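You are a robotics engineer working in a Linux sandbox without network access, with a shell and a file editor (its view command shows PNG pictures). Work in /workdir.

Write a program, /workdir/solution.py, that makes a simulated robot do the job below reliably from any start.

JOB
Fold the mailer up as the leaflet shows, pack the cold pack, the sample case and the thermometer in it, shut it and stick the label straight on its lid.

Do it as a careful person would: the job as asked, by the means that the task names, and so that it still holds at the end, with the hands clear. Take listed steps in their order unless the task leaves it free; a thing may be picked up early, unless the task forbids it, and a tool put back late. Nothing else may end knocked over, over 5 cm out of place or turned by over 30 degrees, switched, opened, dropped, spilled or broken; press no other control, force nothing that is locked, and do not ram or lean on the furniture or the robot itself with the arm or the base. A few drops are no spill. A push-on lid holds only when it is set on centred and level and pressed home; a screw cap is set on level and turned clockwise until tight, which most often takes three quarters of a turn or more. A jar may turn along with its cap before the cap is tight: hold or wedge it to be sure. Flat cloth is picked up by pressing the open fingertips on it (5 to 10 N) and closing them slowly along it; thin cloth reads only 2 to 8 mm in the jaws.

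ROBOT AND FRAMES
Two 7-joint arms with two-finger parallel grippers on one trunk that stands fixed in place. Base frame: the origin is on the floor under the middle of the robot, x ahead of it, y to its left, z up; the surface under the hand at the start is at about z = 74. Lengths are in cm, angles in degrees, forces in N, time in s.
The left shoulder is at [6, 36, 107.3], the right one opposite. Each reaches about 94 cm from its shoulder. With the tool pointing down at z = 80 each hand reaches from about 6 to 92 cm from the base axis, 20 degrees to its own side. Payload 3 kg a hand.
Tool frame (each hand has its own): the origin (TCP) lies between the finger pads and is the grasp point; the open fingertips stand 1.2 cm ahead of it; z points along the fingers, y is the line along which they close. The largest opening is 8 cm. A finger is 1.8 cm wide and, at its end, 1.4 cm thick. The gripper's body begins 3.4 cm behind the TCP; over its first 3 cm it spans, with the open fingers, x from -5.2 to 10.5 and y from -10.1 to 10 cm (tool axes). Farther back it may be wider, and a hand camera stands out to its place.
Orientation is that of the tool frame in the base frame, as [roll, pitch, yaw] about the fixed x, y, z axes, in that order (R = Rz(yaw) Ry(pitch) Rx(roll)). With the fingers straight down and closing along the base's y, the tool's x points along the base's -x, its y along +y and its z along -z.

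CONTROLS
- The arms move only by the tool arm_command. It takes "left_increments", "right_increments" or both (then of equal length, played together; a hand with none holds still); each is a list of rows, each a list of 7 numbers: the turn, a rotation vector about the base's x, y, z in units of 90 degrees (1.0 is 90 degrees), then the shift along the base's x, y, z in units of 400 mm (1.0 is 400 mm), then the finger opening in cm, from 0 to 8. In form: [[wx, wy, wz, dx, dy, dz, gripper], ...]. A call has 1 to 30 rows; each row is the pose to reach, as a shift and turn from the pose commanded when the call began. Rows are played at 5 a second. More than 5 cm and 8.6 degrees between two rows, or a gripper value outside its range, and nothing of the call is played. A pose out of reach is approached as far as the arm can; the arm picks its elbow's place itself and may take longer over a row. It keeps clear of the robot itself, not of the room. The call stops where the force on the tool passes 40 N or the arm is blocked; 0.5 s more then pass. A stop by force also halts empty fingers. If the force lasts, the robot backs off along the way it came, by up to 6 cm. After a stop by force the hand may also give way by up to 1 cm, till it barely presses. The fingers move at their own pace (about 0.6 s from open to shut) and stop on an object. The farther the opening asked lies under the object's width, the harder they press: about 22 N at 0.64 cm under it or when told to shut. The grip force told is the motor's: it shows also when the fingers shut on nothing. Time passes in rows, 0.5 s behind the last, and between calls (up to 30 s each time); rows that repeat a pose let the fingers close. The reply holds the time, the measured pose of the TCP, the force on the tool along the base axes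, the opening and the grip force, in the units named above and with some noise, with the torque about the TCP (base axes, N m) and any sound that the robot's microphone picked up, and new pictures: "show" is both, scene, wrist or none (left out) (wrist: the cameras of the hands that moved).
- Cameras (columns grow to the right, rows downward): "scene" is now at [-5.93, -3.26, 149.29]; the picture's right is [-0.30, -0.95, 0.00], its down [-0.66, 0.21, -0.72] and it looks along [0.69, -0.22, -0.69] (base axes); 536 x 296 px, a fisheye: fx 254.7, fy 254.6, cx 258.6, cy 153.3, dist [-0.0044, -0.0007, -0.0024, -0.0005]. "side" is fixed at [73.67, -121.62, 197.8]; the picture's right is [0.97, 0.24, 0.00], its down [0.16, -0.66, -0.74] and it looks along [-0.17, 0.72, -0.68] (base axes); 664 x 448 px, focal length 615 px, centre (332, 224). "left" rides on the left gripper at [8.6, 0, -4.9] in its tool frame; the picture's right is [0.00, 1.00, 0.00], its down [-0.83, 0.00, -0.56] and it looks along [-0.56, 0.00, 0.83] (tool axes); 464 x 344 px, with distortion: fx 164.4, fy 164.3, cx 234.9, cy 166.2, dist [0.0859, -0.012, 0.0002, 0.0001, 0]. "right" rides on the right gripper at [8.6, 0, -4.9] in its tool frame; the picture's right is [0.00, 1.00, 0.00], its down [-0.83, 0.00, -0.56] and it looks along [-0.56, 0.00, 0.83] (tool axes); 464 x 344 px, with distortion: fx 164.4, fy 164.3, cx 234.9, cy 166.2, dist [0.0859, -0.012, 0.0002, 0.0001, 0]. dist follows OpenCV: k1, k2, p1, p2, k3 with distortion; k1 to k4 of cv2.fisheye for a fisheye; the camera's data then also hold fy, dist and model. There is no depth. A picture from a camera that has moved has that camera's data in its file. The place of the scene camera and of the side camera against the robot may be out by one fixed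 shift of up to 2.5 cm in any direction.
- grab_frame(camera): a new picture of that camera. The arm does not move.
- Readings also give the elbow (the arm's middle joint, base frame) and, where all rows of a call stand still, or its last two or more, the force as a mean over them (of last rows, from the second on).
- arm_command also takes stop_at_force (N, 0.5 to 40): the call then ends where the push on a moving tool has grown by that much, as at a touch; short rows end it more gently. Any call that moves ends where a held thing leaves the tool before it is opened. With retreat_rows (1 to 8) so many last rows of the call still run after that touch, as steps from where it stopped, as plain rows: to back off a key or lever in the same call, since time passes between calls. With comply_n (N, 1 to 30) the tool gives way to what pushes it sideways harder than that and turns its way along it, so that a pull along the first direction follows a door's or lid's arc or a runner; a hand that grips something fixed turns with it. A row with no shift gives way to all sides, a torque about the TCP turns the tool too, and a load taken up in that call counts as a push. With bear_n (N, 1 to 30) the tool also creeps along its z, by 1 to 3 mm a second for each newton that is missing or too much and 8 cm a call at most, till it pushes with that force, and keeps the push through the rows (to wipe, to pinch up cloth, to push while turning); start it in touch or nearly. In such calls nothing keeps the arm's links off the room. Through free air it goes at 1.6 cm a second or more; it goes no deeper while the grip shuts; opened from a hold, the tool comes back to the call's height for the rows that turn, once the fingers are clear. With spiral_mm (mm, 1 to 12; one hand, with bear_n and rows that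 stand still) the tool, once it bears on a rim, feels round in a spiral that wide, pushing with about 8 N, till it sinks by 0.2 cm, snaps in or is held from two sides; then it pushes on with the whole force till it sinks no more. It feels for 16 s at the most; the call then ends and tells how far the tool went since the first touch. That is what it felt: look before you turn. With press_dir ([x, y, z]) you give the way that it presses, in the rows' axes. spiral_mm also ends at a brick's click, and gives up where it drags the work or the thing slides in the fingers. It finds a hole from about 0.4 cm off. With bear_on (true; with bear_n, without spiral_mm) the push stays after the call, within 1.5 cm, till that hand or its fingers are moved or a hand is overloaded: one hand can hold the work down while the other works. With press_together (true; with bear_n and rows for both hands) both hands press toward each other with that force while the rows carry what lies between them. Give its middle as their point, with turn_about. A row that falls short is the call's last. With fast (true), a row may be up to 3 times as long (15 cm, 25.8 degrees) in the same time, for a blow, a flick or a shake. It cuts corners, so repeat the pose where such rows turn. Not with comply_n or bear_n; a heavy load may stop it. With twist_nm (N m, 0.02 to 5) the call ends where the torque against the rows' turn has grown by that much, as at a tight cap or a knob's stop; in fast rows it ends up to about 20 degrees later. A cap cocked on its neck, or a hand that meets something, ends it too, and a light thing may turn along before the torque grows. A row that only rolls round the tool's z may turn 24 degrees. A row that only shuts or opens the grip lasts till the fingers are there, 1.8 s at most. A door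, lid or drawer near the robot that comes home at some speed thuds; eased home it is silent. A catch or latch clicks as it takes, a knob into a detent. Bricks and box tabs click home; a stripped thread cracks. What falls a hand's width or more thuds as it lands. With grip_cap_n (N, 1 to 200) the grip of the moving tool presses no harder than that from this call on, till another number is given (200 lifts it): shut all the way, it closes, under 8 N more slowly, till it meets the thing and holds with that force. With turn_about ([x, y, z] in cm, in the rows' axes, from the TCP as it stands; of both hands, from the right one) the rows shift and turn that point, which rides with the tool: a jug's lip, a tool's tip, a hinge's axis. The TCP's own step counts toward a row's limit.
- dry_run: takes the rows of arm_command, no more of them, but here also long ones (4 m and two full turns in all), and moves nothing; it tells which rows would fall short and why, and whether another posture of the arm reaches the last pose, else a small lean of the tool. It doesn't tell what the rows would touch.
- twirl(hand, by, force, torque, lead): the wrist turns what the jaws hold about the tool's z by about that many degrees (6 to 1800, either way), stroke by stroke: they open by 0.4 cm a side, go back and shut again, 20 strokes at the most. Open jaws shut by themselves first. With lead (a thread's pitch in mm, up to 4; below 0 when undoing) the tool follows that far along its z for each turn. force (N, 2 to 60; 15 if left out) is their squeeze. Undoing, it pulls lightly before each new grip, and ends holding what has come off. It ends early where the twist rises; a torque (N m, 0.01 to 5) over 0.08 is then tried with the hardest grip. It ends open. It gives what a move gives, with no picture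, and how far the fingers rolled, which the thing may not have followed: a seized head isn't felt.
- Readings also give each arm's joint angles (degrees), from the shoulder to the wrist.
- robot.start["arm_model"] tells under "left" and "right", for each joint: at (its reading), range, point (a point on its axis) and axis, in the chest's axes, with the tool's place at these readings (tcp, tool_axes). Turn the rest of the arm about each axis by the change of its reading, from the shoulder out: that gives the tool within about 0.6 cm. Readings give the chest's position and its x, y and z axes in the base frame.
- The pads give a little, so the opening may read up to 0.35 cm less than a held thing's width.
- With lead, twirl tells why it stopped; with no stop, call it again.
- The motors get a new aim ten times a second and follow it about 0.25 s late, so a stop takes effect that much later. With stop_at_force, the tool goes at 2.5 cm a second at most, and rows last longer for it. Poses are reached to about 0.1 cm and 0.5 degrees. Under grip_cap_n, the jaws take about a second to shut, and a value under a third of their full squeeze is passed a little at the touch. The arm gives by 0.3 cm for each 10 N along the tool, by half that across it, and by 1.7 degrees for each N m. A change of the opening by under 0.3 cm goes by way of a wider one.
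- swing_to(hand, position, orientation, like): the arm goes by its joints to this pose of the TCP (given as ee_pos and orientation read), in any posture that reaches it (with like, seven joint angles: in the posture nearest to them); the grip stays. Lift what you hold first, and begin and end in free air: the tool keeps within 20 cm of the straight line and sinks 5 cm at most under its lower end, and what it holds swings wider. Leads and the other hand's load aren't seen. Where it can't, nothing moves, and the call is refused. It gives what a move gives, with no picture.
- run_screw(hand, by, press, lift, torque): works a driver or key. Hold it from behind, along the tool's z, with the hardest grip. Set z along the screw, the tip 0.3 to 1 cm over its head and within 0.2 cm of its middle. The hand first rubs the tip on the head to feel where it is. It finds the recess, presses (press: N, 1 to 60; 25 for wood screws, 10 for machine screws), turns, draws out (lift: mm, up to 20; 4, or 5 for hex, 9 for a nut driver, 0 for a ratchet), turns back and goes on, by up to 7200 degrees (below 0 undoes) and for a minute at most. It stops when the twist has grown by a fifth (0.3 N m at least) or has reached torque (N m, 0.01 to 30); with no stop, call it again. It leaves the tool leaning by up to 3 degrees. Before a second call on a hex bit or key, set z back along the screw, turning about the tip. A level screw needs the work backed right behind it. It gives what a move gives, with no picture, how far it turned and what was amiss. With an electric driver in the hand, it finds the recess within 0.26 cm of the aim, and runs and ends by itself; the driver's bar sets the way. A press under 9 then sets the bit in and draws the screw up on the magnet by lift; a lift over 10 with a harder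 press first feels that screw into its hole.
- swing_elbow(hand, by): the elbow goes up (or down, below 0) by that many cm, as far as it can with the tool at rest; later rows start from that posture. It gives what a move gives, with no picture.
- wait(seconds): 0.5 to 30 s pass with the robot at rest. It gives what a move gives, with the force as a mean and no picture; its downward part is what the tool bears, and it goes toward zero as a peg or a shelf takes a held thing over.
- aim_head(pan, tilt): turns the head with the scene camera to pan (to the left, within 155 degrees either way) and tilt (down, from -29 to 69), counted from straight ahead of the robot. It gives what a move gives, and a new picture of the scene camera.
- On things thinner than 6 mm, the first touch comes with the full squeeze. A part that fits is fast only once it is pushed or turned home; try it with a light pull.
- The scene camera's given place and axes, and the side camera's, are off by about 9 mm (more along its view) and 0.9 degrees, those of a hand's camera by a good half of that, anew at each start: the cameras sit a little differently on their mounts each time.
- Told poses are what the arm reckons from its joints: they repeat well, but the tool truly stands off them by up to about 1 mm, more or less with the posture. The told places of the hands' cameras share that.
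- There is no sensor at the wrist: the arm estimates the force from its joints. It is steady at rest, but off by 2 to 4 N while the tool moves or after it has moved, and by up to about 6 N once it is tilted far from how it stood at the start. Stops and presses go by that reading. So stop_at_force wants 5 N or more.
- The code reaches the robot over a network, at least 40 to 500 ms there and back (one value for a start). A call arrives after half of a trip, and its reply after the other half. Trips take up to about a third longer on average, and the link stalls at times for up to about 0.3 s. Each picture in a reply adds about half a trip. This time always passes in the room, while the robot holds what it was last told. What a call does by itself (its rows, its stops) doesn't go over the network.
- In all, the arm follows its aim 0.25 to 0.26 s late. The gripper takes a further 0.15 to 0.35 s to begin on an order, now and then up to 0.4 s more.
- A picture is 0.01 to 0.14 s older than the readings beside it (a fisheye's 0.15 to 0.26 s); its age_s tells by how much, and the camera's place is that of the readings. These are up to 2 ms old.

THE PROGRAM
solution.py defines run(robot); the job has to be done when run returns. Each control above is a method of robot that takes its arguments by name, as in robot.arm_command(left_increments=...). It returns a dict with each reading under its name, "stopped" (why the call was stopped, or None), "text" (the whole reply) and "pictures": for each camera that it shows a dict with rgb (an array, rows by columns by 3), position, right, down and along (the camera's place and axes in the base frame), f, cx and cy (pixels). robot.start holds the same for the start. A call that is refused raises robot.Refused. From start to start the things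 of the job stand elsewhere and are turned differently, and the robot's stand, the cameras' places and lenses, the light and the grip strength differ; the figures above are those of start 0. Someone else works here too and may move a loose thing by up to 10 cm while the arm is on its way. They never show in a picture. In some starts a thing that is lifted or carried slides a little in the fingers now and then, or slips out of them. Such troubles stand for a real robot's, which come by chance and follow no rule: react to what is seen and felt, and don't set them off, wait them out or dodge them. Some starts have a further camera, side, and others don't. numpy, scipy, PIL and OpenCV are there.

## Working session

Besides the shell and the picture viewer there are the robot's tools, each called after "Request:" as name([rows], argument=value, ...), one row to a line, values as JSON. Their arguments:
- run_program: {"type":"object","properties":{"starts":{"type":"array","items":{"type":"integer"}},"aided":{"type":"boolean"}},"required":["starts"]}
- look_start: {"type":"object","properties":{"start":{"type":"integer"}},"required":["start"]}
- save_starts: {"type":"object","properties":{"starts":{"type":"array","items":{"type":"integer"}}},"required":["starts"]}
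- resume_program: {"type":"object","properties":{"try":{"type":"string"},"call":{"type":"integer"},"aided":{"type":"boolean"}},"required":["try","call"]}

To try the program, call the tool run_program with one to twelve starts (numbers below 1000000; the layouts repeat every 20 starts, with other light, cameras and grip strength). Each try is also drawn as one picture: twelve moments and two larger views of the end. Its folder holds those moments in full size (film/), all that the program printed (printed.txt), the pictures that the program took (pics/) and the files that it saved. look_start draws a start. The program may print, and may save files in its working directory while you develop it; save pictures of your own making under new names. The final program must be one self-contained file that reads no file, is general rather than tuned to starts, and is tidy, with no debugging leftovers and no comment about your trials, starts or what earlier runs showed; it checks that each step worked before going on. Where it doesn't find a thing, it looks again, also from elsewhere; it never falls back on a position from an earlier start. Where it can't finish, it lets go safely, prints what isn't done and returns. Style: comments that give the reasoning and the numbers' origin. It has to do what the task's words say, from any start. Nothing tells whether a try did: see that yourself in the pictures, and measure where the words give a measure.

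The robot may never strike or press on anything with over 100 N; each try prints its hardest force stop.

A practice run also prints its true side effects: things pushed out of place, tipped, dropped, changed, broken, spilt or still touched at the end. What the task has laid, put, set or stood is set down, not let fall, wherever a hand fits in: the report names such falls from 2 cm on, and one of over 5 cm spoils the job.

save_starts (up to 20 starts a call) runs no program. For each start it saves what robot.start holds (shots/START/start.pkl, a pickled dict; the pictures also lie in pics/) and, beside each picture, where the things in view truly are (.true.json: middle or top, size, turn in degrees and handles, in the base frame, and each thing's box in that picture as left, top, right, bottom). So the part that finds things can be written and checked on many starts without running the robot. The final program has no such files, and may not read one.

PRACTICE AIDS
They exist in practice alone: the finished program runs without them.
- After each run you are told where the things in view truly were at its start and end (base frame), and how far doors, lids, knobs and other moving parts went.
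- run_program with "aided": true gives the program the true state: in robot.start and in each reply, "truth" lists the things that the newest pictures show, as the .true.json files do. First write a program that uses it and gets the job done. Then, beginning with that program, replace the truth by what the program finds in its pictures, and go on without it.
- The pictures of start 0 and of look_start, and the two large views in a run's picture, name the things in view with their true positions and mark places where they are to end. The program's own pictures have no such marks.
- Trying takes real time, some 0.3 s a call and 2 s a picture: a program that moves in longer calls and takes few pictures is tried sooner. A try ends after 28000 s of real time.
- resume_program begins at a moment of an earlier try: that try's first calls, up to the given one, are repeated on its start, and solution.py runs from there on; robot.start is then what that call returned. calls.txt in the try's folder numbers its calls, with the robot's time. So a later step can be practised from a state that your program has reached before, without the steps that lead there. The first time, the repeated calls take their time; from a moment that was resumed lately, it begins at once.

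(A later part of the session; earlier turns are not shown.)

```bash
cd /workdir; ls; ls src dev; wc -l src/*.py
```

```text
dev
pics
runs
shots
solution.py
src
start0
dev:
am.py
arm.py
b.sh
cam.py
e.py
e1.py
e10.py
e11.py
e12.py
e13.py
e14.py
e15.py
e16.py
e17.py
e18.py
e19.py
e2.py
e20.py
e21.py
e3.py
e4.py
e5.py
e6.py
e7.py
e8.py
e9.py
ed.py
last.sh
lay.py
lg.sh
lib0.py
mk.py
mk.sh
model.py
mont.py
off.py
ops.py
ops2.py
ops3.py
ops4.py
ops5.py
ops6.py
t1.py
t10.py
t11.py
t12.py
t13.py
t14.py
t15.py
t2.py
t3.py
t4.py
t5.py
t6.py
t7.py
t8.py
t9.py
tr.sh
v.py

src:
am.py
dbg.py
p0_geo.py
p1_model.py
p2_vision.py
p3_rig.py
p4_scene.py
p5_poses.py
p6_fold.py
p7_pack.py
p8_run.py
x.py
x1.py
    1 src/am.py
   93 src/dbg.py
  107 src/p0_geo.py
   80 src/p1_model.py
  190 src/p2_vision.py
  216 src/p3_rig.py
  215 src/p4_scene.py
  119 src/p5_poses.py
  334 src/p6_fold.py
  232 src/p7_pack.py
   47 src/p8_run.py
   11 src/x.py
   35 src/x1.py
 1680 total
```

```bash
cd /workdir/src; cat p0_geo.py p1_model.py p2_vision.py
```

```text
"""Fold a roll-end mailer, pack it, shut it and label it, with two arms and their hand cameras.

Lengths are in cm, angles in degrees, forces in N. Most poses are written in the mailer's own
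frame: u to its right, v to its back (the lid's side), z up from the table, with the origin under
the middle of its floor. Azimuths in that frame: 0 right, 90 back, 180 left, -90 front.
"""
import itertools
from collections import namedtuple
from contextlib import suppress

import cv2
import numpy as np
from scipy.optimize import least_squares
from scipy.spatial.transform import Rotation

# ------------------------------------------------------------------------------------ geometry

HANDS = ('left', 'right')
OTHER = {'left': 'right', 'right': 'left'}
SIGN = {'left': -1, 'right': 1}   # the sign of u on that hand's side
TABLE_Z = 74.0                    # from the task's text
TIP = 1.2                         # the fingertips stand this far ahead of the TCP
FINGER = 1.4                      # a fingertip's thickness
HALF_WIDTH = 0.875                # half of its width
X, Y, Z = np.eye(3)

Pose = namedtuple('Pose', 'tip R grip')   # the point between the fingertips, tool axes, opening


class Failed(Exception):
    """A step did not work. It may be tried again after a fresh look."""


def sind(a):
    return np.sin(np.radians(a))


def cosd(a):
    return np.cos(np.radians(a))


def unit(a):
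    return np.array([cosd(a), sind(a)])


def wrap(a, period=360):
    return (a + period / 2) % period - period / 2


def rot(axis, angle):
    x, y, z = axis
    k = np.array([[0, -z, y], [z, 0, -x], [-y, x, 0]])
    return np.eye(3) + sind(angle) * k + (1 - cosd(angle)) * k @ k


def turn_between(a, b):
    """The rotation vector (degrees) that takes axes a to axes b."""
    return Rotation.from_matrix(b @ a.T).as_rotvec(degrees=True)


def axes(camera, toward=0.0, lean=0.0):
    """Tool axes: fingers down, camera at one azimuth, the hand leaning toward another."""
    return rot([-sind(toward), cosd(toward), 0], lean) @ rot(Z, camera) @ np.diag([1., -1, -1])


def mirrored(hand, camera, toward=0.0, lean=0.0):
    """axes() as written for the right hand, mirrored for the left one."""
    if hand == 'left':
        camera, toward = 180 - camera, 180 - toward
    return axes(camera, toward, lean)


def low_corner(R):
    """How far the lowest corner of the shut fingertips lies under their middle."""
    return HALF_WIDTH * abs(R[2, 0]) + FINGER * abs(R[2, 1])


class Frame:
    """A thing's own frame, given in the robot's base frame."""

    def __init__(self, x, y, yaw, z=TABLE_Z):
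        self.origin = np.array([x, y, z], float)
        self.yaw = float(yaw)
        self.R = rot(Z, yaw)

    def place(self):
        return np.array([*self.origin[:2], self.yaw])

    def point(self, p):
        return self.origin + np.asarray(p, float) @ self.R.T

    def local(self, p):
        return (np.asarray(p, float) - self.origin) @ self.R

    def pose(self, tip, R, grip=0.0):
        return Pose(self.point(tip), self.R @ R, grip)

    def hinged(self, v, angle, z=0.0):
        """This frame turned about the line along u through (v, z); above 0 its back goes up."""
        frame = Frame(0, 0, self.yaw)
        frame.R = self.R @ rot(X, angle)
        frame.origin = self.point([0, v, z]) - frame.R @ [0, v, z]
        return frame


BASE = Frame(0, 0, 0)


# ---------------------------------------------------------------------- the things and their sizes
# All sizes were measured in hand-camera pictures of the things.

CARD = 0.3          # the card's thickness; creases turn about its middle
HALF_DEPTH = 6.4    # from the middle of the floor to the front and back creases
LID = 12.45         # from the lid's hinge to the tuck's crease
TUCK = 5.85
LID_TOP = 6.5       # the shut lid's height
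ITEMS = {'cold pack': (5.0, 9.0, 1.8), 'sample case': (5.2, 10.0, 2.0), 'thermometer': (3.2, 7.0, 1.6)}
LABEL = (7.0, 9.5, 0.02)
LABEL_Z = TABLE_Z + 7.5   # the top of the feeder


def rect(u0, u1, v0, v1):
    return np.array([(u0, v0), (u1, v0), (u1, v1), (u0, v1)], float)


FEEDER = rect(-6, 6, -2.3, 9.5)   # in the label's frame; the label's front end hangs over it


def blank_panels():
    """name: (parent, a point of the crease, its axis, outline in the flat blank)."""
    ear = np.array([(10, 6.65), (16, 6.65), (16, 10.9), (13.6, 12.2), (10, 12.5)])
    wing = np.array([(9.17, 13), (10.6, 13.4), (12.4, 14.9), (13.9, 17), (14.65, 19.1), (14.55, 22.65),
                     (9.17, 24.6)])
    inner = np.array([(17.3, -6.1), (23.5, -5.8), (23.5, 5.8), (17.3, 6.1)])
    tuck = np.array([(-8.8, 25.15), (8.8, 25.15), (8.6, 29.7), (7.2, 30.9), (-7.2, 30.9), (-8.6, 29.7)])
    panels = {'floor': (None, 0 * X, X, rect(-10.3, 10.3, -6.4, 6.4)),
              'front': ('floor', -6.4 * Y, -X, rect(-10, 10, -12.65, -6.4)),
              'back': ('floor', 6.4 * Y, X, rect(-10, 10, 6.4, 12.7)),
              'lid': ('back', 12.7 * Y, X, rect(-9.17, 9.17, 12.7, 25.15)),
              'tuck': ('lid', 25.15 * Y, X, tuck)}
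    for side, s in SIGN.items():
        for name, parent, u, outline in (
                ('front ear', 'front', 10, ear * [1, -1]), ('back ear', 'back', 10, ear),
                ('outer', 'floor', 10.3, rect(10.3, 16.63, -6.4, 6.4)),
                ('top', side + ' outer', 16.63, rect(16.63, 17.3, -6.1, 6.1)),
                ('inner', side + ' top', 17.3, inner), ('wing', 'lid', 9.17, wing)):
            panels[f'{side} {name}'] = (parent, s * u * X, -s * Y, outline * [s, 1])
    return panels


PANELS = blank_panels()


def slab(outline, height):
    return np.array([(u, v, z) for z in (0, height) for u, v in outline])


SLABS = {name: slab(panel[3], CARD) for name, panel in PANELS.items()}


def mailer_shape(folds):
    """The corners of each panel, for creases folded by these angles."""
    placed = {None: (np.eye(3), np.zeros(3))}
    for name, (parent, point, axis, _) in PANELS.items():
        R, shift = placed[parent]
        turned = R @ rot(axis, folds[name]) if folds.get(name) else R
        placed[name] = turned, shift + (R - turned) @ (point + Z * CARD / 2)
    return [SLABS[name] @ placed[name][0].T + placed[name][1] for name in PANELS]


def block_shape(size):
    return [slab(rect(-size[0] / 2, size[0] / 2, -size[1] / 2, size[1] / 2), size[2])]


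def hand_shape(opening):
    """Fingers, body and camera as blocks in tool axes, from the fingertips (task text)."""
    def block(x0, x1, y0, y1, near, far):
        return slab(rect(x0, x1, y0, y1), near - far) - near * Z
    half = opening / 2
    blocks = [block(-2, 2, -10.1, 10.1, 4.6, 7), block(-5.2, 3.2, -10.3, 10.3, 7, 14),
              block(3, 11.3, -2.1, 2.1, 6.9, 11.6)]
    for s in (-1, 1):
        blocks += [block(-0.9, 0.9, s * half, s * (half + 1.5), 0, 2),
                   np.r_[block(-0.9, 0.9, s * half, s * (half + 1.5), 1, 2),
                         block(-1.1, 1.1, s * half, s * (half + 2.7), 3.6, 4.8)]]
    return blocks


# -------------------------------------------------------------------------------------- seeing

CAMERA_AT = np.array([8.6, 0, -4.9])        # a hand camera in tool axes, from the task's text
CAMERA_ALONG = np.array([-0.56, 0, 0.83])


def ramp(x, zero, one):
    return np.clip((x - zero) / (one - zero), 0, 1)


def sample(image, pixels):
    pixels = pixels.astype(np.float32)
    return cv2.remap(image, pixels[..., 0], pixels[..., 1], cv2.INTER_LINEAR)


def fill(size, parts):
    """The mask that convex parts cover, each given by the pixels of its corners."""
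    mask = np.zeros(size, np.uint8)
    for corners in parts:
        cv2.fillConvexPoly(mask, cv2.convexHull((corners * 8).astype(np.int32)), 1, shift=3)
    return mask


class View:
    """One hand-camera picture, undistorted, with the robot's own parts masked."""

    def __init__(self, picture, hand, rig):
        self.hand = hand
        self.focal = np.array([picture['f'], picture.get('fy', picture['f'])])
        self.centre = np.array([picture['cx'], picture['cy']])
        self.told = (np.array([picture[k] for k in ('right', 'down', 'along')]),
                     np.array(picture['position'], float))
        self.set_mount(rig.mount[hand])
        matrix = np.vstack([np.c_[np.diag(self.focal), self.centre], Z])
        rgb = cv2.undistort(np.asarray(picture['rgb'], np.float32), matrix,
                            np.array(picture.get('dist', [0] * 5), float))
        self.rgb = cv2.GaussianBlur(rgb, (0, 0), 0.9)
        self.size = rgb.shape[:2]
        hidden = fill(self.size, self.pixels([p for p in rig.shape() if self.depth(p).min() > 1]))
        hidden |= rgb.max(2) == 0
        hidden[[0, -1]] = hidden[:, [0, -1]] = 1
        self.clear = 1 - cv2.dilate(hidden, np.ones((11, 11))).astype(np.float32)
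        self.set_cast(rig.cast[hand])

    def set_mount(self, mount):
        """Corrects the told camera by a shift and a turn in its own axes."""
        R, position = self.told
        self.R = Rotation.from_rotvec(mount[3:], degrees=True).as_matrix() @ R
        self.position = position + mount[:3] @ R

    def tints(self):
        """log(red / green), log(green / blue) and log(green); the 6 calms the noise of the dark."""
        r, g, b = np.log(self.rgb + 6).transpose(2, 0, 1)
        return np.dstack([r - g, g - b, g])

    def set_cast(self, cast):
        """Rates each pixel (0 to 1) for each material, by its tints against the table top's.

        Measured that way, whatever the light and camera: card (0.33, 0.15), white paper
        (0.17, -0.15), the cold pack (-0.33, -0.47) and the sample case (0.72, 0.7).
        """
        red, warm, light = (self.tints() - cast).astype(np.float32).transpose(2, 0, 1)
        orange = ramp(red, 0.48, 0.58) * ramp(warm, 0.2, 0.35)
        card = ramp(red, 0.1, 0.24) * ramp(red + 0.5 * warm, 0.14, 0.27) * (1 - orange)
        blue = ramp(red, -0.08, -0.2) * ramp(warm, -0.15, -0.3)
        grey = ramp(red, 0.05, 0.12) * ramp(warm, 0.02, -0.05) * (1 - card)
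        dark = ramp(light, -0.7, -1.0) * (1 - card) * (1 - orange) * (1 - blue)
        table = ramp(red, 0.12, 0.05) * (1 - blue) * (1 - dark)
        # The items are printed on and shiny, so their outlines are told by what they are not.
        item = cv2.morphologyEx(1 - table, cv2.MORPH_CLOSE, np.ones((3, 3)))
        item *= 1 - cv2.dilate(cv2.erode(card, np.ones((7, 7))), np.ones((11, 11)))
        self.rating = {'card': card, 'table': table, 'item': item, 'cold pack': blue, 'sample case': orange,
                       'thermometer': item * (1 - blue) * (1 - orange),
                       'paper': grey * ramp(light, -0.35, -0.05), 'feeder': ramp(light, -0.3, -0.6)}
        self.votes = {name: ((2 * rating - 1) * self.clear)[::2, ::2] for name, rating in self.rating.items()}

    def depth(self, points):
        return (points - self.position) @ self.R[2]

    def project(self, points):
        seen = (points - self.position) @ self.R.T
        return seen[..., :2] / np.maximum(seen[..., 2:], 1) * self.focal + self.centre

    def pixels(self, shape, frame=None):
        points = np.concatenate(shape)
        pixels = self.project(points if frame is None else frame.point(points))
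        ends = list(itertools.accumulate(map(len, shape)))
        return [pixels[a:b] for a, b in zip([0] + ends, ends)]

    def cover(self, material, shape, frame):
        """How many more of the pixels that a shape would cover show the material than do not."""
        votes = self.votes[material]
        return votes[fill(votes.shape, [p / 2 for p in self.pixels(shape, frame)]) > 0].sum()

    def outline(self, parts):
        """Points along the parts' joint outline: (corner, next corner, share of the way), normals."""
        corners = np.concatenate(parts)
        spots, first = [], 0
        for part in parts:
            hull = first + cv2.convexHull(part.astype(np.float32), returnPoints=False).ravel()
            first += len(part)
            for a, b in zip(hull, np.roll(hull, -1)):
                count = min(int(np.linalg.norm(corners[b] - corners[a]) / 3), 300)
                spots += [(a, b, (k + 0.5) / count) for k in range(count)]
        spots = np.reshape(spots, (-1, 3))
        along = corners[spots[:, 1].astype(int)] - corners[spots[:, 0].astype(int)]
        normals = along[:, ::-1] * [1, -1] / np.linalg.norm(along, axis=1, keepdims=True)
        if len(spots):
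            across = on_outline(corners, spots)[:, None] + normals[:, None] * np.c_[[-3, 2, 4]]
            keep = ((sample(fill(self.size, parts), across[:, 1:]).max(1) == 0)
                    & (sample(self.clear, across).min(1) > 0.9))
            spots, normals = spots[keep], normals[keep]
        return spots, normals

    def edges(self, points, normals, material, reach):
        """How far along each normal the material really ends (pixels), and where it does so."""
        steps = np.arange(-reach - 3, reach + 3.1, 0.5)
        across = points[:, None] + normals[:, None] * steps[:, None]
        rating, rgb = sample(self.rating[material], across), sample(self.rgb, across)
        drop = (rating[:, :-12] - rating[:, 12:]) * sample(self.clear, across)[:, 6:-6]
        slope = np.linalg.norm(rgb[:, 7:-5] - rgb[:, 5:-7], axis=2)
        steps = steps[6:-6]
        score = np.maximum(drop, 0) ** 2 * slope
        best = np.argmax(np.sqrt(score) * (1 - 0.5 * (steps / reach) ** 2), 1)
        weight = score ** 2 * (np.abs(steps - steps[best, None]) <= 1.5) + 1e-9
        return weight @ steps / weight.sum(1), drop[np.arange(len(best)), best] > 0.4


def on_outline(corners, spots):
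    a, b = corners[spots[:, 0].astype(int)], corners[spots[:, 1].astype(int)]
    return a + spots[:, 2:] * (b - a)


def fit_outline(views, material, draw, guess, spread, reaches=(9, 6, 4, 3)):
    """Adjusts numbers till the outlines that draw() makes of them lie on the pictures' edges.

    spread tells how far each number may be off its guess. Returns the numbers, and the share of
    the outline that lies within 2 pixels of an edge.
    """
    values = guess = np.array(guess, float)
    share = 0
    for reach in reaches:
        matches, total = [], 0
        for k, (view, parts) in enumerate(zip(views, draw(values))):
            spots, normals = view.outline(parts)
            total += len(spots)
            if len(spots):
                points = on_outline(np.concatenate(parts), spots)
                offset, found = view.edges(points, normals, material, reach)
                matches.append((k, spots[found], normals[found],
                                ((points * normals).sum(1) + offset)[found]))
        if sum(len(match[1]) for match in matches) < 8:
            return guess, 0

        def misses(values):
            corners = [np.concatenate(parts) for parts in draw(values)]
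            return np.concatenate([(on_outline(corners[k], spots) * normals).sum(1) - edge
                                   for k, spots, normals, edge in matches])

        def cost(values):   # Cauchy's loss on the edges, since some of them are false ones
            miss, scale = misses(values), reach / 3
            return np.r_[np.sign(miss) * scale * np.sqrt(np.log1p((miss / scale) ** 2)),
                         2 * (values - guess) / spread]
        values = least_squares(cost, values, x_scale=spread, max_nfev=12).x
        share = np.sum(np.abs(misses(values)) < 2) / total
    return values, share


def search(view, material, shape, places, z=TABLE_Z, step=2.0):
    """The (x, y, yaw) at which a shape covers most of its material, starting from some places."""
    def score(place):
        return view.cover(material, shape, Frame(*place, z))

    def climb(place):
        for size in (step, step / 2, step / 4):
            for _ in range(10):
                best = max((place + np.multiply(move, size) for move in
                            itertools.product((0, -1, 1), (0, -1, 1), (0, -4, 4))), key=score)
                if np.array_equal(best, place):
                    break
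                place = best
        return place
    return max(map(climb, sorted(map(np.array, places), key=score)[-3:]), key=score)


def around(place, reach, step, turns):
    shifts = np.arange(-reach, reach + 0.01, step)
    return [place + np.array(move) for move in itertools.product(shifts, shifts, turns)]
```

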